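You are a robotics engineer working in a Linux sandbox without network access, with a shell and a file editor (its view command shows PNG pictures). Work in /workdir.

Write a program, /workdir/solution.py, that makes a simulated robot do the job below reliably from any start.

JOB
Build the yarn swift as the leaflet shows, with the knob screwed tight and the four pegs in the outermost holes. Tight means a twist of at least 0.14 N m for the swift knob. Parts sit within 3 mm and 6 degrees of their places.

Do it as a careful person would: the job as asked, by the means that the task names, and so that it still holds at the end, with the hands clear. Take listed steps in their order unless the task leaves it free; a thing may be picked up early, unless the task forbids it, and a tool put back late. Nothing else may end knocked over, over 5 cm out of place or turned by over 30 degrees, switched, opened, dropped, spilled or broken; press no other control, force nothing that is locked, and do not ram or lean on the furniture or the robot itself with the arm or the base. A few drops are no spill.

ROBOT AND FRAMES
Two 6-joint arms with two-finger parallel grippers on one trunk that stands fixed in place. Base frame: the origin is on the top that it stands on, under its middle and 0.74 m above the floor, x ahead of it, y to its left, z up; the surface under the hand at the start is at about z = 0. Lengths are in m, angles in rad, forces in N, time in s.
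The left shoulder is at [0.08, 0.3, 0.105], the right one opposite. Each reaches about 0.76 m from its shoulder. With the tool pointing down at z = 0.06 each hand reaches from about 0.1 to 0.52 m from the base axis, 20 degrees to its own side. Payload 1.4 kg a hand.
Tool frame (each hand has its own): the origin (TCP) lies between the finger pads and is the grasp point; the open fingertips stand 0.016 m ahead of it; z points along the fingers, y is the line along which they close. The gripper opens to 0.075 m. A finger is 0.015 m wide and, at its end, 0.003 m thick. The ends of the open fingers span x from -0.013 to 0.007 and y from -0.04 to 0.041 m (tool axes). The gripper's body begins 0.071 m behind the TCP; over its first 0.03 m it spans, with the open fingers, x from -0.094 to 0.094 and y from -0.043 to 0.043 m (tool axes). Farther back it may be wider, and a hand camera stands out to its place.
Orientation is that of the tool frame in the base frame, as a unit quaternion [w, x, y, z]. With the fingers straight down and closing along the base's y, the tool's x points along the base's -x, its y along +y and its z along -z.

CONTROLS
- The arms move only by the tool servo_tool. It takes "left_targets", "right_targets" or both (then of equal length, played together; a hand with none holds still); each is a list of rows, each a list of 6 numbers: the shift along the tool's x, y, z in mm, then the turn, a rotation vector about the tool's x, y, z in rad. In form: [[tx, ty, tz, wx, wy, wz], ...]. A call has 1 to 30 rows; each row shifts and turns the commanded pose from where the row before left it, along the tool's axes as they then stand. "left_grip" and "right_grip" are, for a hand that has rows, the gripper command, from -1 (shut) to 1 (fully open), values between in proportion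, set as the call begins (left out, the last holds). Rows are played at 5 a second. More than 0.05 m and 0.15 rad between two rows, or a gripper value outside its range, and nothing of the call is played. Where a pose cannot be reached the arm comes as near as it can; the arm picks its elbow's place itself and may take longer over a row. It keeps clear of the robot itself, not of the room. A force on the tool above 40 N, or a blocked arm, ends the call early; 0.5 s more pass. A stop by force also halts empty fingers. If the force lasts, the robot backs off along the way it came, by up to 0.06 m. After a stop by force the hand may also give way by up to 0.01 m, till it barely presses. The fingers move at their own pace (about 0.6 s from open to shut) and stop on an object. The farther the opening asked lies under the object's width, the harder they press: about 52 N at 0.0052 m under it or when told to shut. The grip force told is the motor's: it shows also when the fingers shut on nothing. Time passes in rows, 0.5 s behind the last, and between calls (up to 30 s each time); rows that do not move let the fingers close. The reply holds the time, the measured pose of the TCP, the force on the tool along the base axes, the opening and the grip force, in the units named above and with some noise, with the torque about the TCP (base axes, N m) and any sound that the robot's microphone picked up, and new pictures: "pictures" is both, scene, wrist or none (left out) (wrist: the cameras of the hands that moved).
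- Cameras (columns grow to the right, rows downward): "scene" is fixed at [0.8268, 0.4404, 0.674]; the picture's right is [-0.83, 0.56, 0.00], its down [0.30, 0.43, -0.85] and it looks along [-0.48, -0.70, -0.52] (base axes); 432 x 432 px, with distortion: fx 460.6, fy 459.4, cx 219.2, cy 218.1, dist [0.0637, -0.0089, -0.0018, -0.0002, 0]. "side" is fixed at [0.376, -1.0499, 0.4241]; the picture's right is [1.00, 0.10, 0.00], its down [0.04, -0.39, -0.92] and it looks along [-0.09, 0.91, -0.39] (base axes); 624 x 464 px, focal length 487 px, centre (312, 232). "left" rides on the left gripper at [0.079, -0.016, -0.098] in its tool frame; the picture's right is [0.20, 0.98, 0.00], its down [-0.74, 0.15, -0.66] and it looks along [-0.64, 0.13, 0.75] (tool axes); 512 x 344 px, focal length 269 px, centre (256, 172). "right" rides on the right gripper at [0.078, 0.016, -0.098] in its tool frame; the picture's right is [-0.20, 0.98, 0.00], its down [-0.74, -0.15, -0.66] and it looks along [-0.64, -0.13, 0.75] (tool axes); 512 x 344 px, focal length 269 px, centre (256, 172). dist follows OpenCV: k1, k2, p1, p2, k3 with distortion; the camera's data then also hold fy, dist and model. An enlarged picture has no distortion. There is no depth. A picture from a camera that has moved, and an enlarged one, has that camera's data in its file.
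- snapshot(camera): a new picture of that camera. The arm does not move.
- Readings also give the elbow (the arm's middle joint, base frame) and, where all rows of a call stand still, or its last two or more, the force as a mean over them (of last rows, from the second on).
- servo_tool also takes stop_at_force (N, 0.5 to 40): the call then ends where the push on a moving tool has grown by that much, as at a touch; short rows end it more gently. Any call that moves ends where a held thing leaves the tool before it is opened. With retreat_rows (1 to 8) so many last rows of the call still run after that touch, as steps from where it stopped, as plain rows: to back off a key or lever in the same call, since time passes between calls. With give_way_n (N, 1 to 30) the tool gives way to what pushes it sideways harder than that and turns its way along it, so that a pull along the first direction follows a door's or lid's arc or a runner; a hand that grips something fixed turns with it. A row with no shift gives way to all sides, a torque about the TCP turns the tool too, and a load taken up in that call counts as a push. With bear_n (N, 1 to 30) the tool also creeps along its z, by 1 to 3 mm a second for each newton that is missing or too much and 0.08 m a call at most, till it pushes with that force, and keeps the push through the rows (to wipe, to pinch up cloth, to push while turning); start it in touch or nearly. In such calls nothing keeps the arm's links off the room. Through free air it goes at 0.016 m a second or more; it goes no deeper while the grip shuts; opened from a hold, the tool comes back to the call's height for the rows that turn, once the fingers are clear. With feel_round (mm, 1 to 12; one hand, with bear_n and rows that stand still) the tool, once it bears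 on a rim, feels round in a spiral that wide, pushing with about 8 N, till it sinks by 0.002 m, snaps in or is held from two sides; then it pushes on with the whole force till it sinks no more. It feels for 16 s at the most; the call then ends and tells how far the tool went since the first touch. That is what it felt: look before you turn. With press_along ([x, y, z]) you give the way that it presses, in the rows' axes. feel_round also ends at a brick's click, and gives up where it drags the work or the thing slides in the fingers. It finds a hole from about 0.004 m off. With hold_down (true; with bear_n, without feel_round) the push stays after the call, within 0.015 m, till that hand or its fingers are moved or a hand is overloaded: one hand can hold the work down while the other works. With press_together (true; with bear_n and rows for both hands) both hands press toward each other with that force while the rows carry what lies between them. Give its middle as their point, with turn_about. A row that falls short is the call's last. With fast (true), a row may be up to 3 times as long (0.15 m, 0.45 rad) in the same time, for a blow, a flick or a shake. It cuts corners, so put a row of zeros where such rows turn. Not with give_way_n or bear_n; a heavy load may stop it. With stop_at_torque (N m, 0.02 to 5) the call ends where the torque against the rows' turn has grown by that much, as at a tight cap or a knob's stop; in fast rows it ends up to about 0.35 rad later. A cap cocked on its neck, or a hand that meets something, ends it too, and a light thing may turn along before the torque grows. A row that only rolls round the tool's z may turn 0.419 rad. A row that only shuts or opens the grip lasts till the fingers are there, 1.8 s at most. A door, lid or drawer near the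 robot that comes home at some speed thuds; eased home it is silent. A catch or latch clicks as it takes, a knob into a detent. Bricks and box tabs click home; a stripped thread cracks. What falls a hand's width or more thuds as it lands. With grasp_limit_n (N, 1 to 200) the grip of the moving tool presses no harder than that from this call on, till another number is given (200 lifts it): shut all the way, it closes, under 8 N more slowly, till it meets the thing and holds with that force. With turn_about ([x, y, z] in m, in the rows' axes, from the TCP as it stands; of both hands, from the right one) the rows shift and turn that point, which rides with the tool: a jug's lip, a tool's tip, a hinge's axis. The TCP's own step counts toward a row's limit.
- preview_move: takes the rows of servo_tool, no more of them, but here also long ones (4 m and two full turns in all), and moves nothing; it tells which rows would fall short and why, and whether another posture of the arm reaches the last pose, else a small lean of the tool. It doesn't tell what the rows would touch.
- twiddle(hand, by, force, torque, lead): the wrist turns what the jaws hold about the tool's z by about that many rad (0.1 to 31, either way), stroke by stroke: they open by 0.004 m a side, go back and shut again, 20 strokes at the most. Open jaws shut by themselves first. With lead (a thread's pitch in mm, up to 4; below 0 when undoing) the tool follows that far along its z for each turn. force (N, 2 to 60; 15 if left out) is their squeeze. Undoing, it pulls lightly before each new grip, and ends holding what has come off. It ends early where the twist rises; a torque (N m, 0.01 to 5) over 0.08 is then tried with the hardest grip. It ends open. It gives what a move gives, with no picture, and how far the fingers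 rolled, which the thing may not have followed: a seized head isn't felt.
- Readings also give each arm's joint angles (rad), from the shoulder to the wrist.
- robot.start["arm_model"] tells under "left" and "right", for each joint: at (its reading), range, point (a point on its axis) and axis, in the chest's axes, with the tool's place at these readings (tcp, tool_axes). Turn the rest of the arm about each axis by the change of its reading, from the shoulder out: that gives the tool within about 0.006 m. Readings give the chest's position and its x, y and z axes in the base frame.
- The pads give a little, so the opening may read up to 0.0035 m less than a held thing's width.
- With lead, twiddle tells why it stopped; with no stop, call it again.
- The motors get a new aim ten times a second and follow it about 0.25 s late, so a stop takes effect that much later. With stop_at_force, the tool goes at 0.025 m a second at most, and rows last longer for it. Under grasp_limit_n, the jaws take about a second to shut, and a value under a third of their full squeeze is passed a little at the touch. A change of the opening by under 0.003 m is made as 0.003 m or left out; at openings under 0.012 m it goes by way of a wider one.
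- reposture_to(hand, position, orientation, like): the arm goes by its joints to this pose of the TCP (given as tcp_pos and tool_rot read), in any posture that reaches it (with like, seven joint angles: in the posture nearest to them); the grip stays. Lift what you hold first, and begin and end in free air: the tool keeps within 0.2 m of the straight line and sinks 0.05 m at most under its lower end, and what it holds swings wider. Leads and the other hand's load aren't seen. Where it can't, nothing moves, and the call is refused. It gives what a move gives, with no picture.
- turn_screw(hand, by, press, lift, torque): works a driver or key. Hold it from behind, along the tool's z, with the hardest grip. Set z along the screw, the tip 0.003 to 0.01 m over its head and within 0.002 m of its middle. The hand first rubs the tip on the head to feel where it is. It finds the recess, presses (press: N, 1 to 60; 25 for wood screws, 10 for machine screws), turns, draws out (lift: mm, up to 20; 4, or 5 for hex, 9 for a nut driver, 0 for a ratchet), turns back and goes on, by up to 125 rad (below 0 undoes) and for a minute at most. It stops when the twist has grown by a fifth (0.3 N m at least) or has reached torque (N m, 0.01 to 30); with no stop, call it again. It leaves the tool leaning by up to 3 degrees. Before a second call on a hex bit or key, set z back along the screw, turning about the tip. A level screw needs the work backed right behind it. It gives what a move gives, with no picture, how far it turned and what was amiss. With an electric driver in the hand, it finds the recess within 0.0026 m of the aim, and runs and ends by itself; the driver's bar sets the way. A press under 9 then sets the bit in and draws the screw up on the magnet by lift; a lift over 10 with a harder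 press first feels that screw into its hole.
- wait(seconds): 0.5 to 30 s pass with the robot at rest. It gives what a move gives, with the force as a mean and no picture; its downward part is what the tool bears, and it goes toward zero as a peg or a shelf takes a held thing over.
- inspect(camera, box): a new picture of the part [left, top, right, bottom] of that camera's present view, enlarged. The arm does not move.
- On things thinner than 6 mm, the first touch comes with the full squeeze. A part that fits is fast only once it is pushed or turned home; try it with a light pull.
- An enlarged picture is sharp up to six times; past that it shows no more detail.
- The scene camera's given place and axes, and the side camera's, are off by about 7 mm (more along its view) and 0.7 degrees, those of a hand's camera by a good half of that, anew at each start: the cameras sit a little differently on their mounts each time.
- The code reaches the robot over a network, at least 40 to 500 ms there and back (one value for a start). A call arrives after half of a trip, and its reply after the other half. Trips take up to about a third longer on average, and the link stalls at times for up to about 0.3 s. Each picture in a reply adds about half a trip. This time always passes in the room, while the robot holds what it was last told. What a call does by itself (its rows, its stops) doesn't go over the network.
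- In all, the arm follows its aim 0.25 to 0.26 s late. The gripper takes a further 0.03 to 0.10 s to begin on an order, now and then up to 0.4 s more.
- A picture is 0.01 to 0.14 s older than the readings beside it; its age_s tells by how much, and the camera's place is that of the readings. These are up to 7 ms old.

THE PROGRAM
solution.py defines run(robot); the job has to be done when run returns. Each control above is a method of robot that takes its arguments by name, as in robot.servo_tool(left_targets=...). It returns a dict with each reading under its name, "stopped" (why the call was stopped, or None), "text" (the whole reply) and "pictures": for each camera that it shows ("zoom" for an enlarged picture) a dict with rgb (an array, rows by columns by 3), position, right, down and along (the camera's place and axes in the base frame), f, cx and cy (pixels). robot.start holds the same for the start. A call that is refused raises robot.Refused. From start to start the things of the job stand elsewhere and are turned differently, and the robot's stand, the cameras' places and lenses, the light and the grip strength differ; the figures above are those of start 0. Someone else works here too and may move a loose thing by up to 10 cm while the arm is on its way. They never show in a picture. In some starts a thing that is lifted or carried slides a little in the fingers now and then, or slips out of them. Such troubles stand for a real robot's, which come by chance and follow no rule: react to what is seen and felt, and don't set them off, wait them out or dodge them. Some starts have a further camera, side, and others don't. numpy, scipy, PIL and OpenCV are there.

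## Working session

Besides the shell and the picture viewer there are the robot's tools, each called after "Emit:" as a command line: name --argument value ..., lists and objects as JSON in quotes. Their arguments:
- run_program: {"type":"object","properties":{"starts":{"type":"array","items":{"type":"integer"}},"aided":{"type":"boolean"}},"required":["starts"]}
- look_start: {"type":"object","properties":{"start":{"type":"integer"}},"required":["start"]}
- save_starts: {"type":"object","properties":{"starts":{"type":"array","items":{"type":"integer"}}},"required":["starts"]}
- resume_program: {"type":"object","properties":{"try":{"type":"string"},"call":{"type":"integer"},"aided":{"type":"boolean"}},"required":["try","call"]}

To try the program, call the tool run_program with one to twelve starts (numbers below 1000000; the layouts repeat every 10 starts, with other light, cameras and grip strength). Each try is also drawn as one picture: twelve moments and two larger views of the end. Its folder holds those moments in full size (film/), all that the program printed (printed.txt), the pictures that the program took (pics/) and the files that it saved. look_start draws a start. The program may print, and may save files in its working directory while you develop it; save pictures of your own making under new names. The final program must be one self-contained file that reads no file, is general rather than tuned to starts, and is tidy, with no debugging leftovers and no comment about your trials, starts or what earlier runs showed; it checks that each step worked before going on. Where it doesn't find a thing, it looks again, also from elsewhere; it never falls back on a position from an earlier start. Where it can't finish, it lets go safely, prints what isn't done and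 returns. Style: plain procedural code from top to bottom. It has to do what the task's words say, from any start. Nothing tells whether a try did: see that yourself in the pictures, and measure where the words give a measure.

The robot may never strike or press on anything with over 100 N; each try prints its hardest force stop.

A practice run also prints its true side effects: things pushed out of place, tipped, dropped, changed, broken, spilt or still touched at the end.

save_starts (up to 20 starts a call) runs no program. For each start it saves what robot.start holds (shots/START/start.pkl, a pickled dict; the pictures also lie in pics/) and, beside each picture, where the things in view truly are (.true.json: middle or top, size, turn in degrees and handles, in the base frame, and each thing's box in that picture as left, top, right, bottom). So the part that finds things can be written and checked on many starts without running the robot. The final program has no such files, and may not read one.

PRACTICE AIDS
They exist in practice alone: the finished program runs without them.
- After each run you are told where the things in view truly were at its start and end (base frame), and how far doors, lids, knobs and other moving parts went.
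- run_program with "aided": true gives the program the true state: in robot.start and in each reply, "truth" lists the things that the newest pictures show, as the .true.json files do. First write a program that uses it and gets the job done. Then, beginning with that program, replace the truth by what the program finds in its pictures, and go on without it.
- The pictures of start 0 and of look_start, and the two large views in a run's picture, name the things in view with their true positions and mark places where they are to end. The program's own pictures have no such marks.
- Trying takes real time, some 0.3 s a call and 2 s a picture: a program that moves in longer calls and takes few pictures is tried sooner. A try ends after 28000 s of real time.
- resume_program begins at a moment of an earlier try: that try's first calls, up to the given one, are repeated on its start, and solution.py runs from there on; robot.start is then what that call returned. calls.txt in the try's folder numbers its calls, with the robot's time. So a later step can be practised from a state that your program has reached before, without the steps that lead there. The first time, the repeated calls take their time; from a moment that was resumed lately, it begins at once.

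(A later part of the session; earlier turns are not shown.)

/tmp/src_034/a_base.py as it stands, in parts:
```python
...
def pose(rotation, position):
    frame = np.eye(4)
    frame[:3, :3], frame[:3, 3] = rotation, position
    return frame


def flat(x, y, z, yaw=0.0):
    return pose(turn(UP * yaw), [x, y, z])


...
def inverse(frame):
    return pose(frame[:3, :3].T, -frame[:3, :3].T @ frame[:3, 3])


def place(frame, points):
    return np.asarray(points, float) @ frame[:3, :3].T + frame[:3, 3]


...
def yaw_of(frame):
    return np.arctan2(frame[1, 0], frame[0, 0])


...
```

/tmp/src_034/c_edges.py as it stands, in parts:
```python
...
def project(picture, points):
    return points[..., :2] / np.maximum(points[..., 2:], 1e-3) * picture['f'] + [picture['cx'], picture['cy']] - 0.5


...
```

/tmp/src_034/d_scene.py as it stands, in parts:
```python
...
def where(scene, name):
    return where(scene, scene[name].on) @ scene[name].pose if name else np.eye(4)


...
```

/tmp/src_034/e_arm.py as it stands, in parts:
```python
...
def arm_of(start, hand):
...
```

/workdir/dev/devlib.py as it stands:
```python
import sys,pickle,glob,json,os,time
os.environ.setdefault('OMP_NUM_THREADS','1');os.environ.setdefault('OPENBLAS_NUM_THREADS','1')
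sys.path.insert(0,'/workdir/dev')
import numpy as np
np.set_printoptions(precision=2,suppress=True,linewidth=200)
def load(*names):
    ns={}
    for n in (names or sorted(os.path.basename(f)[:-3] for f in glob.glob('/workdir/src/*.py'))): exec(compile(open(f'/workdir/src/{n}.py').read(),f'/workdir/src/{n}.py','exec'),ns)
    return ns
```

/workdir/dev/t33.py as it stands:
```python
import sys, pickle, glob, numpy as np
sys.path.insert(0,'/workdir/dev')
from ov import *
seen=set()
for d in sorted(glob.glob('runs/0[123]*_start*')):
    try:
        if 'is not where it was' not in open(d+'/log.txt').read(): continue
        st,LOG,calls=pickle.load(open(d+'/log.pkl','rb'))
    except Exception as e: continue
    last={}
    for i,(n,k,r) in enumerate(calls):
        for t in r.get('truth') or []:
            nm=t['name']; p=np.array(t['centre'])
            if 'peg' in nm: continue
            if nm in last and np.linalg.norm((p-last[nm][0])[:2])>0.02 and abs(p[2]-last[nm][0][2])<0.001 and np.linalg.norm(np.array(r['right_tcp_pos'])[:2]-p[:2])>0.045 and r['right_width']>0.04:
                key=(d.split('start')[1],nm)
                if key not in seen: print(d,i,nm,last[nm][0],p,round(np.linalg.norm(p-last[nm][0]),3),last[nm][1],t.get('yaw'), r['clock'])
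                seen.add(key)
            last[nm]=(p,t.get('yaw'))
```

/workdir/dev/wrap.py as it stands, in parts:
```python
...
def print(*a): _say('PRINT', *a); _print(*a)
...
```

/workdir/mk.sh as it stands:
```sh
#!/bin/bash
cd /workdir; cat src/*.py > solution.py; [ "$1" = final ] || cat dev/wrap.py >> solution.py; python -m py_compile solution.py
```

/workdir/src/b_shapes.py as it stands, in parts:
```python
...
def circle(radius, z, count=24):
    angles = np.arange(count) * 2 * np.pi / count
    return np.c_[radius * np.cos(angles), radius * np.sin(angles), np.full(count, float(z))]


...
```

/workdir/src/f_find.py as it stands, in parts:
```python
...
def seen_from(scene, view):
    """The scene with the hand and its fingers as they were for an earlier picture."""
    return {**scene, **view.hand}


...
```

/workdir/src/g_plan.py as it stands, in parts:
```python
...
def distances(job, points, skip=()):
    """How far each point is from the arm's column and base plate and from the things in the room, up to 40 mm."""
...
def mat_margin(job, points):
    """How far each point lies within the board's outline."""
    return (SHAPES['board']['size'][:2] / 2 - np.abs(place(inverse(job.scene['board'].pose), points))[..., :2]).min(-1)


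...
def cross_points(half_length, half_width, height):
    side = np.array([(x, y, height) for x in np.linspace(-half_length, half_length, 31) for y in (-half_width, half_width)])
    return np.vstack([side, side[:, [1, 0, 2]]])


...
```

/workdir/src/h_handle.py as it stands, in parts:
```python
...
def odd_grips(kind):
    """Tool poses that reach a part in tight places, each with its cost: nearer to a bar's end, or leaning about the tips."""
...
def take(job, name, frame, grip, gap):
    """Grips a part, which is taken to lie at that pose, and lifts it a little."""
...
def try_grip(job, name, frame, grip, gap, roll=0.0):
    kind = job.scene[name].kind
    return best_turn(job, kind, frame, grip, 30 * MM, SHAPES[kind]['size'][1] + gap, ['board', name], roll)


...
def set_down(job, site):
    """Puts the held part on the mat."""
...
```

```bash
cd /workdir; python dev/sm.py 037 | cut -c1-520; sed -i "s#runs/0\[123\]\*_start\*#runs/'+sys.argv[1]+'*#; s/if 'peg' in nm: continue/if 'peg' in nm or 'arm' in nm or 'wall' in nm: continue/" dev/t33.py; python dev/t33.py 037; python dev/t33.py 036
```

```text
037_start20 S14s; foot#4; crossf#11 a1 d1 l7; spacer#27 a1 d1 l6; lowera#42 a1 d1 l4; uppera#55 a3 d1 l4; knob#70 a1 d1 r21; peg4#103 a1 d1 l3; peg3#115 d1 l2; peg2#125 a2 d1 l3; peg1#138 a1 d1 l2; S11s(-0.4); <<PRINT the swift is built>>; Fmax 5.0 T [0.34, 0.27, 0.29, 0.43]
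037_start25 S14s; foot#4; crossf#11 a1 d1 l7; spacer#27 a1 d1 l7; lowera#43 a1 d1 l5; uppera#57 a2 d1 l5; knob#72 d1 r21; peg4#104 a2 d1 l3; peg3#117 a4 d1 l2; peg2#131 a2 d1 l3; peg1#144 a1 d1 l3; S10s(2.1); <<PRINT the swift is built>>; Fmax 7.0 T [0.31, 0.33, 0.32, 0.36]
037_start27 S14s; foot#4; crossf#11 a1 d1 l7; <<PRINT the spacer is not where it was>>; S11s; spacer#28 a5 d1 l6; lowera#47 a1 d1 l6; uppera#62 a1 d1 l3; knob#74 a5 d1 r21; peg4#111 a3 d1 l3; peg3#125 a3 d1 l2; peg2#138 d1 l3; peg1#149 a7 d1 l2; S10s(0.5); <<PRINT the swift is built>>; Fmax 8.0 T [0.33, 0.31, 0.31, 0.46]
037_start29 S15s; foot#4; crossf#11 a1 d1 l6; spacer#26 a2 d1 l6; lowera#42 d1 l4; uppera#54 a6 d1 l3; knob#71 d1 r22; peg4#104 d1 l3; peg3#115 d1 l1; peg2#124 a2 d1 l3; peg1#137 a2 d1 l2; S10s(1.1); <<PRINT the swift is built>>; Fmax 6.0 T [0.29, 0.3, 0.33, 0.38]
037_start30 S14s; foot#4; crossf#11 a1 d1 l8; spacer#28 a3 d1 l6; lowera#45 a3 d1 l5; uppera#61 a2 d1 l3; knob#74 d1 r19; peg4#104 a8 d3 l3; peg3#125 a4 d1 l2; peg2#139 a3 d1 l3; peg1#153 a5 d2 l2; S10s(0.6); <<PRINT the swift is built>>; Fmax 5.0 T [0.33, 0.29, 0.35, 0.55]
037_start31 S14s; foot#4; crossf#11 d1 l12; spacer#31 d1 l6; lowera#45 a5 d1 l5; uppera#63 a5 d1 l3; knob#79 a5 d1 r17; peg4#112 a1 d1 l2; peg3#123 d1 l2; peg2#133 a3 d1 l3; peg1#147 a4 d1 l2; S10s(0.6); <<PRINT the swift is built>>; Fmax 10.0 T [0.25, 0.29, 0.25, 0.4]
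037_start32 S14s; foot#4; crossf#11 d1 l7; <<PRINT the spacer is not where it was>>; S11s; spacer#27 a1 d1 l6; lowera#42 a1 d1 l4; uppera#55 a1 d1 l4; knob#68 a4 d1 r17; peg4#100 a2 d2 l5; peg3#116 a1 d1 l2; peg2#127 d1 l2; peg1#137 a1 d1 l2; S10s(-0.1); <<PRINT the swift is built>>; Fmax 5.0 T [0.32, 0.31, 0.32, 0.5]
037_start33 S15s; foot#4; crossf#11 a2 d1 l10; spacer#31 d1 l6; lowera#45 a3 d1 l5; uppera#61 a2 d1 l5; knob#76 a1 d1 r22; peg4#110 a5 d1 l3; peg3#126 a8 d1 l2; peg2#144 a1 d1 l3; peg1#156 a3 d1 l2; S10s(-0.1); <<PRINT the swift is built>>; Fmax 9.0 T [0.33, 0.33, 0.27, 0.43]
runs/037_start27 82 nylon spacer [ 0.18 -0.47  0.01] [ 0.18 -0.52  0.01] 0.056 -90.0 -92.0 178.3
runs/037_start32 86 nylon spacer [ 0.18 -0.47  0.01] [ 0.26 -0.48  0.01] 0.088 -90.0 -92.0 201.9
runs/036_start17 112 swift knob [ 0.14 -0.2   0.02] [ 0.16 -0.29  0.02] 0.093 -75.0 -80.0 274.8
runs/036_start19 95 swift knob [ 0.14 -0.24  0.02] [ 0.15 -0.32  0.02] 0.075 -45.0 -39.0 233.7
```

```bash
cd /workdir && cat > dev/exp23.py <<'EOF'

_first_survey = survey
def survey(job):
    _first_survey(job)
    if job.surveys == 1:
        y0 = job.scene['board'].pose[1, 3]
        name = 'foot'
        spot = flat(0.143, -0.315, MAT_TOP, yaw_of(job.scene['foot'].pose) + 0.05)
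        cost, grip = max(odd_grips(name), key=lambda o: min(try_grip(job, name, spot, o[1], 14 * MM)[0], 0.7) - o[0])
        m, roll, _ = try_grip(job, name, spot, grip, 14 * MM)
        m2, _, frame = try_grip(job, name, where(job.scene, name), grip, 14 * MM, roll)
        print(name, m, m2, cost)
        if min(m, m2) > 0:
            take(job, name, frame, grip, 14 * MM)
            set_down(job, spot)
        _first_survey(job)

_set_foot = set_foot
def set_foot(job):
    _set_foot(job)

_thread_on = thread_on
def thread_on(job, name, *a):
    _thread_on(job, name, *a)
    if name == 'cross foot':
        job.robot.r.done_marker = True
        raise SystemError('experiment over')
EOF
sed -i '/done_marker/d' dev/exp23.py; cat src/*.py dev/exp23.py dev/wrap.py > solution.py
```

```text
(no output)
```

Emit:
run_program --starts '[20,14,1,25]' --aided true

```text
start 20: the program ran to its end; ended at 334 s after 157 calls; force stops 0; side effects: none; picture: runs/038_start20/film.png
truly, at the start (base frame, m): swift foot middle [0.233, -0.35, 0.038], turned 90.0 degrees; cross foot middle [0.258, -0.59, 0.018], turned -180.0 degrees; nylon spacer middle [0.178, -0.515, 0.014], turned -90.0 degrees; swift arm middle [0.363, -0.335, 0.017], turned 90.0 degrees; swift arm middle [0.426, -0.335, 0.017], turned 90.0 degrees; yarn peg middle [0.388, -0.075, 0.056], turned -90.0 degrees; yarn peg middle [0.333, -0.075, 0.056], turned -90.0 degrees; yarn peg middle [0.278, -0.075, 0.056], turned -90.0 degrees; yarn peg middle [0.223, -0.075, 0.056], turned -90.0 degrees; swift knob middle [0.208, -0.175, 0.02], turned -90.0 degrees; swift parts board middle [0.288, -0.35, 0.013], turned 90.0 degrees
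truly, at the end (base frame, m): swift foot middle [0.241, -0.318, 0.038], turned 132.0 degrees; cross foot middle [0.242, -0.318, 0.018], turned -138.0 degrees; nylon spacer middle [0.178, -0.515, 0.014], turned -90.0 degrees; swift arm middle [0.363, -0.335, 0.017], turned 90.0 degrees; swift arm middle [0.426, -0.335, 0.017], turned 90.0 degrees; yarn peg middle [0.388, -0.075, 0.056], turned -90.0 degrees; yarn peg middle [0.333, -0.075, 0.056], turned -90.0 degrees; yarn peg middle [0.278, -0.075, 0.056], turned -90.0 degrees; yarn peg middle [0.223, -0.075, 0.056], turned -90.0 degrees; swift knob middle [0.208, -0.175, 0.02], turned -90.0 degrees; swift parts board middle [0.288, -0.35, 0.013], turned 90.0 degrees; yarn swift leaflet middle [-0.141, -0.308, 0.133], turned 95.0 degrees
foot 1 1 0.28471975511965975
SystemError: experiment over

start 14: the program ran to its end; ended at 459 s after 201 calls; force stops 0; side effects: none; picture: runs/038_start14/film.png
truly, at the start (base frame, m): swift foot middle [0.233, -0.3, 0.038], turned 90.0 degrees; cross foot middle [0.258, -0.54, 0.018], turned -180.0 degrees; nylon spacer middle [0.178, -0.465, 0.014], turned -90.0 degrees; swift arm middle [0.363, -0.285, 0.017], turned 90.0 degrees; swift arm middle [0.426, -0.285, 0.017], turned 90.0 degrees; yarn peg middle [0.388, -0.025, 0.056], turned -90.0 degrees; yarn peg middle [0.333, -0.025, 0.056], turned -90.0 degrees; yarn peg middle [0.278, -0.025, 0.056], turned -90.0 degrees; yarn peg middle [0.223, -0.025, 0.056], turned -90.0 degrees; swift knob middle [0.208, -0.125, 0.02], turned -90.0 degrees; swift parts board middle [0.288, -0.3, 0.013], turned 90.0 degrees; crate sign middle [0.179, 0.09, -0.203], turned 90.0 degrees; cross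 wall middle [0.211, -0.07, -0.217], turned 90.0 degrees
truly, at the end (base frame, m): swift foot middle [0.23, -0.322, 0.038], turned 130.0 degrees; cross foot middle [0.231, -0.322, 0.018], turned -140.0 degrees; nylon spacer middle [0.178, -0.465, 0.014], turned -90.0 degrees; swift arm middle [0.363, -0.285, 0.017], turned 90.0 degrees; swift arm middle [0.426, -0.285, 0.017], turned 90.0 degrees; yarn peg middle [0.388, -0.025, 0.056], turned -90.0 degrees; yarn peg middle [0.333, -0.025, 0.056], turned -90.0 degrees; yarn peg middle [0.278, -0.025, 0.056], turned -90.0 degrees; yarn peg middle [0.223, -0.025, 0.056], turned -90.0 degrees; swift knob middle [0.209, -0.125, 0.02], turned -89.0 degrees; swift parts board middle [0.288, -0.3, 0.013], turned 90.0 degrees; mast knob middle [0.168, -0.43, -0.244], turned -90.0 degrees; cross wall middle [0.211, -0.07, -0.217], turned 90.0 degrees; cross wall middle [0.179, -0.07, -0.217], turned 90.0 degrees; yarn swift leaflet middle [-0.139, -0.277, 0.133], turned 91.0 degrees; red napkin middle [0.155, -0.724, 0.022], its own corners [[0.244, -0.809, 0.019], [0.245, -0.644, 0.004], [0.076, -0.643, 0.031], [0.08, -0.809, 0.039]], 42% lying open
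foot 0.41670420462375235 1 0.19471975511965978
the foot is not where it was
SystemError: experiment over

start 1: the program ran to its end; ended at 731 s after 254 calls; force stops 0; side effects: none; picture: runs/038_start1/film.png
truly, at the start (base frame, m): swift foot middle [0.233, -0.35, 0.038], turned 90.0 degrees; cross foot middle [0.258, -0.59, 0.018], turned -180.0 degrees; nylon spacer middle [0.178, -0.515, 0.014], turned -90.0 degrees; swift arm middle [0.363, -0.335, 0.017], turned 90.0 degrees; swift arm middle [0.426, -0.335, 0.017], turned 90.0 degrees; yarn peg middle [0.388, -0.075, 0.056], turned -90.0 degrees; yarn peg middle [0.333, -0.075, 0.056], turned -90.0 degrees; yarn peg middle [0.278, -0.075, 0.056], turned -90.0 degrees; yarn peg middle [0.223, -0.075, 0.056], turned -90.0 degrees; swift knob middle [0.208, -0.175, 0.02], turned -90.0 degrees; swift parts board middle [0.288, -0.35, 0.013], turned 90.0 degrees
truly, at the end (base frame, m): swift foot middle [0.163, -0.316, 0.038], turned 93.0 degrees; cross foot middle [0.258, -0.59, 0.018], turned 180.0 degrees; nylon spacer middle [0.178, -0.515, 0.014], turned -90.0 degrees; swift arm middle [0.363, -0.335, 0.017], turned 90.0 degrees; swift arm middle [0.426, -0.335, 0.017], turned 90.0 degrees; yarn peg middle [0.388, -0.075, 0.056], turned -90.0 degrees; yarn peg middle [0.333, -0.075, 0.056], turned -90.0 degrees; yarn peg middle [0.278, -0.075, 0.056], turned -90.0 degrees; yarn peg middle [0.223, -0.075, 0.056], turned -90.0 degrees; swift knob middle [0.208, -0.175, 0.02], turned -90.0 degrees; swift parts board middle [0.288, -0.35, 0.013], turned 90.0 degrees; yarn swift leaflet middle [-0.14, -0.317, 0.133], turned 96.0 degrees
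foot 1 1 0.28471975511965975
there is no room for the swift
there is no room for the swift
there is no room for the swift
there is no room for the swift
there is no room for the swift
there is no room for the swift
there is no room for the swift
there is no room for the swift
not done: the cross foot is not on the swift; the spacer is not on the swift; the lower arm is not on the swift; the upper arm is not on the swift; the knob is not on the swift; the peg 1 is not on the swift; the peg 2 is not on the swift; the peg 3 is not on the swift; the peg 4 is not on the swift; the knob is not tight

start 25: the program ran to its end; ended at 396 s after 148 calls; force stops 0; side effects: none; picture: runs/038_start25/film.png
truly, at the start (base frame, m): swift foot middle [0.233, -0.3, 0.038], turned 90.0 degrees; cross foot middle [0.258, -0.54, 0.018], turned 180.0 degrees; nylon spacer middle [0.178, -0.465, 0.014], turned -90.0 degrees; swift arm middle [0.363, -0.285, 0.017], turned 90.0 degrees; swift arm middle [0.426, -0.285, 0.017], turned 90.0 degrees; yarn peg middle [0.388, -0.025, 0.056], turned -90.0 degrees; yarn peg middle [0.333, -0.025, 0.056], turned -90.0 degrees; yarn peg middle [0.278, -0.025, 0.056], turned -90.0 degrees; yarn peg middle [0.223, -0.025, 0.056], turned -90.0 degrees; swift knob middle [0.208, -0.125, 0.02], turned -90.0 degrees; swift parts board middle [0.288, -0.3, 0.013], turned 90.0 degrees
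truly, at the end (base frame, m): swift foot middle [0.23, -0.322, 0.038], turned -52.0 degrees; cross foot middle [0.231, -0.322, 0.018], turned -142.0 degrees; nylon spacer middle [0.178, -0.465, 0.014], turned -90.0 degrees; swift arm middle [0.363, -0.285, 0.017], turned 90.0 degrees; swift arm middle [0.426, -0.285, 0.017], turned 90.0 degrees; yarn peg middle [0.388, -0.025, 0.056], turned -90.0 degrees; yarn peg middle [0.333, -0.025, 0.056], turned -90.0 degrees; yarn peg middle [0.278, -0.025, 0.056], turned -90.0 degrees; yarn peg middle [0.222, -0.025, 0.056], turned -90.0 degrees; swift knob middle [0.208, -0.125, 0.02], turned -90.0 degrees; swift parts board middle [0.288, -0.3, 0.013], turned 90.0 degrees; yarn swift leaflet middle [-0.142, -0.312, 0.133], turned 91.0 degrees; red napkin middle [0.155, -0.724, 0.022], its own corners [[0.244, -0.809, 0.019], [0.245, -0.644, 0.004], [0.076, -0.643, 0.031], [0.08, -0.809, 0.039]], 42% lying open
foot 0.518054965296745 1 0.28471975511965975
SystemError: experiment over
```

```bash
cd /workdir && grep -v "weigh" runs/038_start1/log.txt | cut -c1-260 | sed -n 8,14p; grep "weigh" runs/038_start1/log.txt | sed -n 16,32p; grep -B3 -A3 "PRINT the foot" runs/038_start14/log.txt | cut -c1-200; cat > dev/t39.py <<'EOF'
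import sys, pickle, glob; sys.path.insert(0,'/workdir/dev')
from ov import *
np.set_printoptions(precision=2,suppress=True,linewidth=200)
for run in ('038_start1','038_start20','038_start25'):
    st, LOG, calls = pickle.load(open(f'runs/{run}/log.pkl','rb')); arm=arm_of(st,'right')
    L=LOG[0]
    job=SimpleNamespace(arm=arm,scene=L['scene'],**L['extra']); job.bias=job.usual_bias
    print(run,{n:(where(job.scene,n)[:2,3]*1000).round() for n in ('board','foot','lower arm','upper arm','knob','rack','spacer')})
    xs=np.arange(0.205,0.271,0.005); ys=np.arange(-0.36,-0.269,0.01)
    print('      ',xs*1000)
    for y in ys:
        row=[]
        for x in xs:
            best=(-9,)
            for yaw in np.arange(25,66,5)*DEG:
                s=flat(x,y,MAT_TOP,yaw)
                margin=mat_margin(job,place(s,cross_points(0.11,0.018,0))).min()
                radii=np.linalg.norm((place(s,cross_points(0.18,0,0)[[0,61,62,123]])-arm.base)[:,:2],axis=1)
                reach=min(radii.min()-0.115,0.38-radii.max())
                feet=distances(job,place(s,cross_points(0.11,0.018,0.01)),['foot','board','cross foot']).min()
                arms=distances(job,place(s,cross_points(0.2,0.015,0.01)),['foot','board','cross foot','spacer','lower arm']).min()
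                v=np.array([margin/0.01,reach/0.02,feet/0.02,arms/0.015])
                best=max(best,(v.min(),'mrfa'[v.argmin()]))
            row.append('%4.1f%s'%(min(best[0],1),best[1]))
        print('%.3f'%y,' '.join(row))
EOF
python dev/t39.py
```

```text
#5 c42 set_down<survey<survey [foot] w35.5 F[ 1. -2.  6.]   
#6 c45 let_go<set_down<survey [None] w49.6 F[ 0. -0. -3.]   
SURVEY c 70 bias [ -0. -15.  35.  64. -21. -34.]
SURVEYED 27s [('board', None), ('lower arm', None), ('upper arm', None), ('foot', None), ('cross foot', None), ('rack', None), ('knob', None), ('spacer', None), ('peg 1', 'rack'), ('peg 2', 'rack'), ('peg 3', 'rack'), ('peg 4', 'rack')] askew 
PRINT there is no room for the swift
SURVEY c 96 bias [ -0. -16.  33.  68. -19. -41.]
SURVEYED 13s [('board', None), ('lower arm', None), ('upper arm', None), ('foot', None), ('cross foot', None), ('rack', None), ('knob', None), ('spacer', None), ('peg 1', 'rack'), ('peg 2', 'rack'), ('peg 3', 'rack'), ('peg 4', 'rack')] askew 
      weigh lower arm as lower arm: 89% 2757 at [ 339. -333.    8.] 90.1
      weigh lower arm as upper arm: 78% 1891 at [ 339. -333.    8.] 90.1
      weigh upper arm as upper arm: 98% 2782 at [ 403. -332.    8.] 90.5
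      weigh upper arm as lower arm: 79% 1784 at [ 403. -332.    8.] 90.6
      weigh foot as foot: 86% 645 at [ 142. -314.    8.] 92.8
      weigh foot as cross foot: 74% 426 at [ 142. -311.    8.] 92.9
      weigh cross foot as cross foot: 98% 1690 at [ 238. -587.    8.] -179.9
      weigh cross foot as foot: 83% 1188 at [ 237. -587.    8.] -179.9
      weigh rack as rack: 76% 820 at [283. -73.   8.] 180.0
      weigh rack as rack: 61% 331 at [327. -73.   8.] -180.0
      weigh rack as rack: 54% 127 at [388. -73.   8.] 179.8
      weigh knob as knob: 86% 678 at [ 185. -173.    8.] 90.1
      weigh spacer as spacer: 95% 407 at [ 158. -513.    8.] 90.2
      weigh peg 1 as peg: 92% 426 at [-83.  -0.   2.] -0.0
      weigh peg 2 as peg: 96% 478 at [-27.  -0.   2.] -0.0
      weigh peg 3 as peg: 95% 518 at [27. -0.  2.] -0.0
      weigh peg 4 as peg: 85% 426 at [83. -0.  2.] 0.0
      weigh peg 4 as peg: 96% 526 at [83. -0.  2.] 0.0
SURVEYED 27s [('board', None), ('lower arm', None), ('upper arm', None), ('foot', None), ('cross foot', None), ('rack', None), ('knob', None), ('spacer', None), ('peg 1', 'rack'), ('peg 2', 'rack'), (
#7 c83 reach_round<take<fetch [None] w47.5 F[1. 0. 2.] g[ 15.87  -2.05 -28.86   0.33  -0.02   0.03]  {'foot': (60, 0.01)}
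PRINT the foot is not where it was
SURVEY c 109 bias [ -1. -11.  -1. -23. -22.  34.]
      weigh lower arm as lower arm: 99% 3896 at [ 369. -282.    8.] 90.1
      weigh lower arm as upper arm: 86% 2820 at [ 369. -282.    8.] 90.1
038_start1 {'board': array([ 266., -350.]), 'foot': array([ 212., -349.]), 'lower arm': array([ 341., -334.]), 'upper arm': array([ 404., -334.]), 'knob': array([ 186., -174.]), 'rack': array([284., -74.]), 'spacer': array([ 156., -514.])}
       [205. 210. 215. 220. 225. 230. 235. 240. 245. 250. 255. 260. 265. 270.]
-0.360 -0.2a -0.1r -0.4a -0.5a -0.5a -0.5a -0.5a -0.5a -0.5a -0.5a -0.5a -0.5a -0.5a -0.5a
-0.350  0.2r -0.1a -0.2r -0.2a -0.5a -0.5a -0.5a -0.5a -0.5a -0.5a -0.5a -0.5a -0.5a -0.5a
-0.340  0.0r  0.1r  0.1a -0.2a -0.3r -0.2a -0.5a -0.5a -0.5a -0.5a -0.5a -0.5a -0.5a -0.5a
-0.330  0.2a  0.2a  0.1a  0.1r  0.1a -0.2a -0.3r -0.2r -0.5a -0.5a -0.5a -0.5a -0.5a -0.5a
-0.320  0.0a  0.0a  0.3a  0.4a  0.1a  0.0r  0.0f -0.2f -0.5a -0.5a -0.5a -0.5a -0.5a -0.5a
-0.310  0.0a  0.1a  0.1a  0.2a  0.4a  0.3f  0.0f -0.2f -0.5a -0.5a -0.5a -0.5a -0.5a -0.5a
-0.300  0.1a  0.1a  0.3a  0.5f  0.5f  0.3f  0.0f -0.2f -0.5a -0.5a -0.5a -0.5a -0.5a -0.5a
-0.290  0.0a  0.0a  0.0a  0.2a  0.4a  0.3f  0.0f -0.2f -0.5a -0.5a -0.5a -0.5a -0.5a -0.5a
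-0.280  0.1a  0.1a  0.3a  0.4a  0.1a  0.0r  0.0f -0.2f -0.5a -0.5a -0.5a -0.5a -0.5a -0.5a
-0.270  0.1a  0.1a  0.1a  0.1r  0.1a -0.2a -0.3r -0.2f -0.5a -0.5a -0.5a -0.5a -0.5a -0.5a
038_start20 {'board': array([ 281., -349.]), 'foot': array([ 226., -348.]), 'lower arm': array([ 355., -332.]), 'upper arm': array([ 418., -333.]), 'knob': array([ 201., -173.]), 'rack': array([298., -73.]), 'spacer': array([ 170., -513.])}
       [205. 210. 215. 220. 225. 230. 235. 240. 245. 250. 255. 260. 265. 270.]
-0.360 -0.9r -0.5m  0.0m  0.2a -0.2a -0.3r -0.3a -0.5a -0.5a -0.5a -0.5a -0.5a -0.5a -0.5a
-0.350 -0.6m -0.3r  0.0m  0.2a  0.0r  0.1a -0.3a -0.3r -0.3a -0.5a -0.5a -0.5a -0.5a -0.5a
-0.340 -0.6m -0.1m  0.2r  0.3r  0.4a  0.1a -0.0r  0.0a -0.3a -0.4r -0.3f -0.5a -0.5a -0.5a
-0.330 -0.2r -0.1r  0.2a  0.4a  0.4a  0.3r  0.4a  0.0a -0.1r -0.0f -0.3f -0.5a -0.5a -0.5a
-0.320 -0.1m  0.1a  0.3a  0.5f  0.5f  0.5f  0.4a  0.2r  0.2f -0.0f -0.3f -0.5a -0.5a -0.5a
-0.310  0.0a  0.1a  0.1a  0.1a  0.5a  0.5f  0.5f  0.5f  0.2f -0.0f -0.3f -0.5a -0.5a -0.5a
-0.300  0.1a  0.1a  0.3a  0.5f  0.5f  0.5f  0.5f  0.5f  0.2f -0.0f -0.3f -0.5a -0.5a -0.5a
-0.290  0.0a  0.1a  0.1a  0.1a  0.5a  0.5f  0.5f  0.4f  0.2f -0.0f -0.3f -0.5a -0.5a -0.5a
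-0.280 -0.2m  0.1a  0.3a  0.5f  0.5f  0.5f  0.4a  0.2r  0.2f -0.0f -0.3f -0.5a -0.5a -0.5a
-0.270 -0.2m -0.1r  0.2a  0.4a  0.4a  0.3r  0.4f  0.0a -0.1r -0.0f -0.3f -0.5a -0.5a -0.5a
038_start25 {'board': array([ 290., -305.]), 'foot': array([ 235., -303.]), 'lower arm': array([ 365., -289.]), 'upper arm': array([ 428., -290.]), 'knob': array([ 211., -129.]), 'rack': array([309., -29.]), 'spacer': array([ 179., -468.])}
       [205. 210. 215. 220. 225. 230. 235. 240. 245. 250. 255. 260. 265. 270.]
-0.360 -1.4m -0.9m -0.7r -0.3m  0.2m  0.2a -0.1a  0.0a -0.1a -0.2f -0.3a -0.5a -0.5a -0.5a
-0.350 -1.1r -0.9m -0.4m -0.1r  0.2m  0.2r  0.3r  0.0a -0.1r  0.0r -0.3a -0.4r -0.4a -0.5a
-0.340 -1.0m -0.6r -0.4m  0.1m  0.5r  0.6r  0.4a  0.1r  0.3r  0.0a -0.2r -0.1r -0.4a -0.5a
-0.330 -0.8r -0.5m -0.0r  0.1r  0.6m  0.7a  0.4r  0.5r  0.4a  0.0r  0.2r -0.1f -0.4a -0.5a
-0.320 -0.6m -0.3r  0.0m  0.5m  0.6r  0.7r  0.9r  0.7a  0.4a  0.5f  0.2f -0.0f -0.4a -0.5a
-0.310 -0.6m -0.1m  0.0a  0.2a  0.5a  0.6a  0.8a  0.7a  0.7f  0.5f  0.2f -0.0f -0.4a -0.5a
-0.300 -0.6m -0.1m  0.3a  0.7a  0.8a  1.0r  1.0r  1.0f  0.7f  0.5f  0.2f -0.0f -0.3a -0.5a
-0.290 -0.6m -0.1m  0.0a  0.2a  0.5a  0.6a  0.8a  0.7r  0.7f  0.5f  0.2f -0.0f -0.3a -0.5a
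-0.280 -0.6m -0.3r -0.1m  0.4m  0.6r  0.7r  0.9r  0.6a  0.3r  0.5f  0.2f -0.0f -0.3a -0.5a
-0.270 -0.8r -0.6m -0.1m  0.1r  0.4m  0.7a  0.4r  0.5r  0.3a  0.0r  0.2r -0.0f -0.3a -0.5a
```

```bash
cd /workdir && cat > dev/t40.py <<'EOF'
import sys, pickle, glob; sys.path.insert(0,'/workdir/dev')
from ov import *
np.set_printoptions(precision=0,suppress=True,linewidth=200)
for d in sorted(glob.glob('runs/03[2478]_*')):
    S=pickle.load(open(d+'/surv.pkl','rb'))
    n=int(d.split('start')[1]); y0=-0.35 if n%10 in (0,1,3,6,9) else -0.30
    print(d[5:],[((s['scene']['board'].pose[:2,3]-[0.288,y0])*1000).round().tolist() for s in S[:3]], open(d+'/log.txt').readline().strip()[12:])
ims=[]
for run in ('038_start1','038_start25'):
    st, LOG, calls = pickle.load(open(f'runs/{run}/log.pkl','rb')); arm=arm_of(st,'right')
    s=pickle.load(open(f'runs/{run}/surv.pkl','rb'))[0]
    for v in s['views'][-2:]:
        sc=fit(seen_from(s['scene'],v),v.picture,(10,5,3)); C=inverse(where(sc,'camera'))
        im=cv2.resize(v.picture['rgb'][...,::-1],None,fx=1.5,fy=1.5).copy()
        def draw(P,col):
            q=place(C,P)
            if (q[:,2]>0.01).all(): cv2.polylines(im,[(project(v.picture,q)*1.5).astype(np.int32)],True,col,1)
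        for z,col in ((0,(0,255,0)),(0.02,(0,255,255))): draw(arm.base+np.array([[.036,.092,z],[.036,-.092,z],[-.036,-.092,z],[-.036,.092,z]]),col)
        for z in (0.02,0.07): draw(arm.base+circle(0.06,z),(255,0,255))
        ims.append(im)
cv2.imwrite('/tmp/o.png',np.vstack([np.hstack(ims[:2]),np.hstack(ims[2:])]))
EOF
python dev/t40.py
```

```text
032_start1 [[-21.0, 1.0], [-21.0, 2.0], [-22.0, 0.0]] bias [  0. -10.  27.  72. -18. -39.]
032_start12 [[-4.0, 0.0], [-5.0, -0.0], [-5.0, 0.0]] bias [ -0. -11.  11.   9.   6.  34.]
032_start14 [[8.0, 4.0], [5.0, 4.0], [5.0, 5.0]] bias [ -0.  -7.   0. -28. -22.  30.]
032_start16 [[8.0, -4.0], [7.0, -4.0], [6.0, -5.0]] bias [  1. -10.   4. -38.  17. -26.]
034_start17 [[-7.0, -3.0], [-9.0, -2.0]] bias [  1.  -4.   7.  27.  -2. -61.]
034_start18 [[-12.0, -2.0], [-13.0, -2.0]] bias [  1. -14.  20.  38.  19.   1.]
034_start19 [[-7.0, -3.0], [-8.0, -2.0]] bias [  0. -16.  22.  10.   4. -28.]
034_start20 [[-8.0, 2.0], [-8.0, 3.0], [-8.0, 3.0]] bias [  0. -14.  20.  22. -20.  37.]
034_start21 [[-21.0, 1.0], [-22.0, 1.0]] bias [ -1.  -8.  20.  77. -18. -39.]
034_start22 [[-4.0, -1.0], [-6.0, -1.0]] bias [  1. -10.  10.   7.  12.  48.]
034_start23 [[3.0, -1.0], [2.0, -2.0]] bias [  1. -13.   7. -17.   1.   1.]
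034_start24 [[8.0, 4.0], [6.0, 4.0]] bias [  0. -10.   5. -35. -25.  28.]
034_start25 [[3.0, -5.0], [1.0, -4.0], [1.0, -4.0]] bias [  3. -12.   7. -11.  25.   1.]
034_start26 [[8.0, -4.0], [7.0, -4.0], [6.0, -5.0]] bias [  0.  -4.  -3. -34.  16. -28.]
034_start27 [[-7.0, -2.0], [-8.0, -3.0]] bias [  0.  -5.   3.  28.  -6. -62.]
034_start28 [[-12.0, -3.0], [-13.0, -2.0]] bias [ 1. -8. 16. 40. 18.  1.]
037_start20 [[-8.0, 2.0], [-10.0, 2.0]] bias [  0. -13.  17.  25. -19.  39.]
037_start25 [[3.0, -4.0], [1.0, -4.0]] bias [  2. -11.   7. -14.  21.  -7.]
037_start27 [[-8.0, -2.0], [-7.0, -2.0], [-8.0, -2.0]] bias [  0. -10.  10.  24.  -6. -66.]
037_start29 [[-7.0, -2.0], [-8.0, -2.0]] bias [  0.  -8.   7.  17.   0. -32.]
037_start30 [[-8.0, 3.0], [-9.0, 3.0]] bias [  0. -10.  15.  24. -20.  26.]
037_start31 [[-21.0, 1.0], [-22.0, 2.0]] bias [  0. -14.  30.  67. -20. -44.]
037_start32 [[-5.0, -1.0], [-4.0, 1.0], [-6.0, -0.0]] bias [ 1. -9.  9. 12. 10. 43.]
037_start33 [[3.0, -0.0], [3.0, -1.0]] bias [  4.  -8.   2. -16.   5.   8.]
038_start1 [[-22.0, 0.0], [-20.0, 2.0], [-21.0, 1.0]] bias [  0. -14.  32.  68. -17. -39.]
038_start14 [[7.0, 3.0], [6.0, 4.0], [6.0, 4.0]] bias [  0. -17.  12. -35. -18.  36.]
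038_start20 [[-7.0, 1.0], [-8.0, 3.0]] bias [  1.  -9.  16.  22. -18.  42.]
038_start25 [[2.0, -5.0], [3.0, -4.0]] bias [ 2. -9.  3. -8. 22. -4.]
```

View /tmp/o.png

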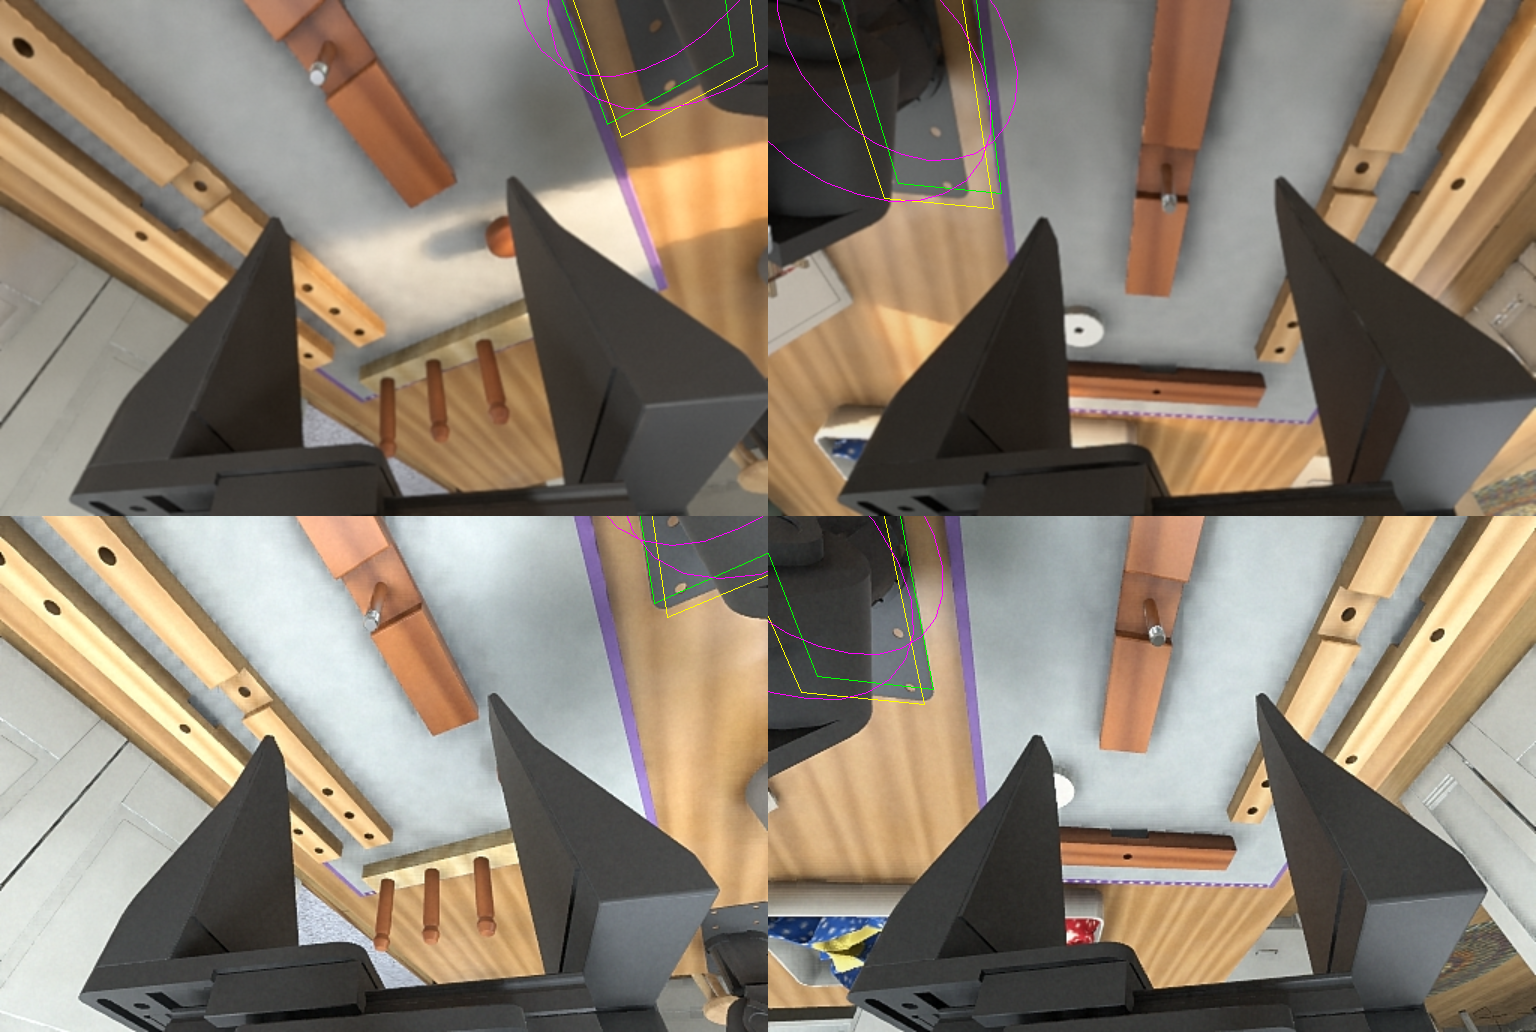

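```bash
cd /workdir && ./mk.sh && wc -l src/* && cat src/g_plan.py
```

```text
   92 src/a_base.py
   99 src/b_shapes.py
  150 src/c_edges.py
  154 src/d_scene.py
  203 src/e_arm.py
  224 src/f_find.py
  158 src/g_plan.py
  265 src/h_handle.py
  350 src/z_run.py
 1695 total
# ---------------------------------------------------------------- planning grips and ways

BODY = np.array([(x, y, -71) for x in np.linspace(-96, 96, 17) for y in range(-88, 89, 11) if min(abs(x), abs(y)) <= 48]) * MM
SHIFTS = np.arange(-10, 11) * 15 * MM
CLEARED = ['spacer', 'knob', 'lower arm']


def hand_points(opening):
    fingers = [place(flat(0, side * opening / 2, 0), SHAPES[name]['point'][::2]) for side, name in ((-1, 'finger -'), (1, 'finger +'))]
    return np.vstack(fingers + [BODY])


def distances(job, points, skip=()):
    """How far each point is from the arm's column and base plate and from the things in the room, up to 40 mm."""
    column = np.maximum(np.linalg.norm(points[:, :2] - job.arm.base[:2], axis=1) - 0.06, points[:, 2] - 0.13)
    plate = np.linalg.norm(np.maximum(np.abs(points - job.arm.base) - [0.036, 0.092, 0.06], 0), axis=1)
    found = np.minimum(column, plate).clip(max=40 * MM)
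    if 'board' not in skip:
        found = np.minimum(found, points[:, 2] - MAT_TOP)
    for name, item in job.scene.items():
        if name in skip or name == 'board' or 'hand' in chain(job.scene, name):
            continue
        local, form = place(inverse(where(job.scene, name)), points), SHAPES[item.kind]
        near = np.flatnonzero((np.abs(local - UP * form['size'][2] / 2) < form['size'] / 2 + 40 * MM).all(1))
        for body in form['solids']:
            found[near] = np.minimum(found[near], (local[near] @ body['normals'].T - body['offsets']).max(1))
    return found


def clearance(job, frames, points, skip=()):
    return distances(job, np.vstack([place(frame, points) for frame in frames]), skip).min()


def room_from_upper_arm(arm, joints, points):
    swing, lift = [turn(axis * angle) for axis, angle in zip(arm.axes[:2], joints - arm.at)]
    offsets = place(tool_at(arm, joints), points) - arm.points[0] - swing @ (arm.points[1] - arm.points[0])
    along = swing @ lift @ unit(arm.points[2] - arm.points[1])
    return np.linalg.norm(offsets - np.outer(np.maximum(offsets @ along, 0), along), axis=1).min(initial=1) - 0.045


def best_turn(job, kind, frame, grip, rise, opening, skip, roll=0.0):
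    """Of the poses that are the same for such a part, the one where the hand has most room and reach.

    Returns its merit, the wrist's roll there, and the pose. The roll is to be near the given one; with a long
    part also of the same sign, as that part would otherwise swing through the robot."""
    options = []
    for yaw in np.arange(-180, 180, 15 if kind in ROUND else 180) * DEG:
        tool = frame @ flat(0, 0, 0, yaw) @ grip
        low = joints_for(job.arm, tool)
        if joint_room(job, low) < 0.03 or kind in ARMS and low[5] * roll < 0:
            continue
        reach = min(joint_room(job, low), joint_room(job, joints_for(job.arm, raised(tool, rise), low)))
        room = clearance(job, [tool, raised(tool, rise)], hand_points(opening), skip)
        merit = min(reach / 0.15, room / (10 * MM), 1)
        options.append((merit - (0.05 if kind in ROUND else 0.3) * abs(low[5] - roll), merit, low[5], yaw))
    _, merit, roll, yaw = max(options, default=(0, -9, 0, 0))
    return merit, roll, frame @ flat(0, 0, 0, yaw)


def rise_from(job, joints, height):
    """The way straight up to that height of the tool; where the wrist is at its limit, the tool leans as it rises."""
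    path, rise = [joints], height - tool_at(job.arm, joints)[2, 3]
    count = int(np.ceil(rise / (10 * MM)))
    for _ in range(count):
        slopes, step = forward(job.arm, path[-1])[1], UP * rise / count
        upright = path[-1] + np.linalg.solve(slopes, np.r_[step, 0, 0, 0])
        leaning = path[-1] + np.r_[np.linalg.solve(slopes[:3, :3], step), 0, 0, 0]
        path.append(upright if joint_room(job, upright) > min(0.05, joint_room(job, leaning)) - 1e-3 else leaning)
    return path


def plan_way(job, goal):
    """The lowest way up, across and down to a pose on which the hand and its load keep clear of everything."""
    first, last = job.joints + job.bias, joints_for(job.arm, goal)
    load = place(job.scene[job.held].pose, SHAPES[job.scene[job.held].kind]['point'][::2]) if job.held else np.zeros((0, 3))
    points = np.vstack([hand_points(job.width), load])
    if joint_room(job, last) < 0:
        raise Setback('a pose is out of reach')
    best = (-1, None)
    for height in np.arange(min(job.scene['hand'].pose[2, 3], goal[2, 3]), 0.21, 15 * MM):
        up, down = rise_from(job, first, height), rise_from(job, last, height)
        middle = tool_at(job.arm, (up[-1] + down[-1]) / 2)
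        ways = [sweep(job, up[-1], down[-1])]
        for radius in (0.26, 0.19, 0.32):
            over = job.arm.base + unit((middle[:3, 3] - job.arm.base) * [1, 1, 0]) * radius + UP * height
            via = joints_for(job.arm, pose(middle[:3, :3], over), up[-1])
            if joint_room(job, via) > 0.03:
                ways.append(sweep(job, up[-1], via) + sweep(job, via, down[-1]))
        for way in ways:
            room = clearance(job, [tool_at(job.arm, joints) for joints in [up[-1]] + way], points)
            room = min(room, *[room_from_upper_arm(job.arm, joints, load) for joints in way])
            if room > best[0]:
                best = (room, up[1:] + way + down[-2::-1])
            if room > 13 * MM:
                return best[1]
    if best[0] < 3 * MM:
        raise Setback('there is no clear way')
    return best[1]


def mat_margin(job, points):
    """How far each point lies within the board's outline."""
    return (SHAPES['board']['size'][:2] / 2 - np.abs(place(inverse(job.scene['board'].pose), points))[..., :2]).min(-1)


def free_spots(job, name, frame):
    """The poses to which a part could be shifted on the mat, clear of all other things, the nearest first."""
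    for x, y, yaw in sorted(product(SHIFTS, SHIFTS, (0,) if name in ROUND else (0, -0.06, 0.06)), key=np.linalg.norm):
        spot = flat(x, y, 0) @ frame @ flat(0, 0, 0, yaw)
        points = place(spot, SHAPES[name]['point'])
        if mat_margin(job, points).min() > 5 * MM and distances(job, points, ['board', name]).min() > 15 * MM:
            yield spot


def cross_points(half_length, half_width, height):
    side = np.array([(x, y, height) for x in np.linspace(-half_length, half_length, 31) for y in (-half_width, half_width)])
    return np.vstack([side, side[:, [1, 0, 2]]])


def plan_site(job):
    """The foot's nearest pose at which the whole swift has room on the mat and all its holes can be reached.

    If there is none, the parts that lie nearest are taken to be cleared away."""
    foot = job.scene['foot'].pose
    shifts = np.array(list(product(SHIFTS, SHIFTS, np.arange(-90, 90, 5) * DEG)))
    sites = np.array([foot @ flat(x, y, 0, yaw) for x, y, yaw in shifts])

    def spread(points):
        return np.einsum('nij,pj->npi', sites[:, :3, :3], points) + sites[:, None, :3, 3]

    def room(points, skip):
        return distances(job, spread(points).reshape(-1, 3), ['foot', 'board'] + skip).reshape(len(sites), -1).min(1)

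    margin = mat_margin(job, spread(cross_points(0.11, 0.018, 0))).min(1)
    radii = np.linalg.norm((spread(cross_points(0.18, 0, 0)[[0, 61, 62, 123]]) - job.arm.base)[..., :2], axis=2)
    reach = np.minimum(radii.min(1) - 0.115, 0.38 - radii.max(1))
    keep = (margin > 0) & (reach > 0)
    if not keep.any():
        raise Setback('there is no room for the swift')
    sites, shifts, margin, reach = sites[keep], shifts[keep], margin[keep], reach[keep]
    effort = 2 * np.linalg.norm(shifts[:, :2], axis=1) + 0.1 * np.abs(shifts[:, 2]) + 0.1 * shifts.round(6).any(1)
    under_feet, under_arms = cross_points(0.11, 0.018, 0.01), cross_points(0.2, 0.015, 0.01)
    for cleared in ([], CLEARED):
        feet = np.minimum(room(under_feet, cleared + ['cross foot']), room(under_feet[:len(under_feet) // 2], cleared))
        arms = room(under_arms, cleared + ['cross foot', 'spacer', 'lower arm'])
        merit = np.min([margin / 0.01, reach / 0.02, feet / 0.02, arms / 0.015], 0).clip(max=1)
        best = np.argmax(merit - effort)
        if merit[best] > 0.4:
            return sites[best]
    raise Setback('there is no room for the swift')


def room_from_site(name, frame, site):
    """How far a part at that pose keeps from the feet of a swift at the site; the knob, from under its arms."""
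    local = np.abs(place(inverse(site) @ frame, SHAPES[name]['point']))[:, :2]
    return np.maximum(local.min(1) - 0.018, local.max(1) - (0.2 if name == 'knob' else 0.11)).min()
```

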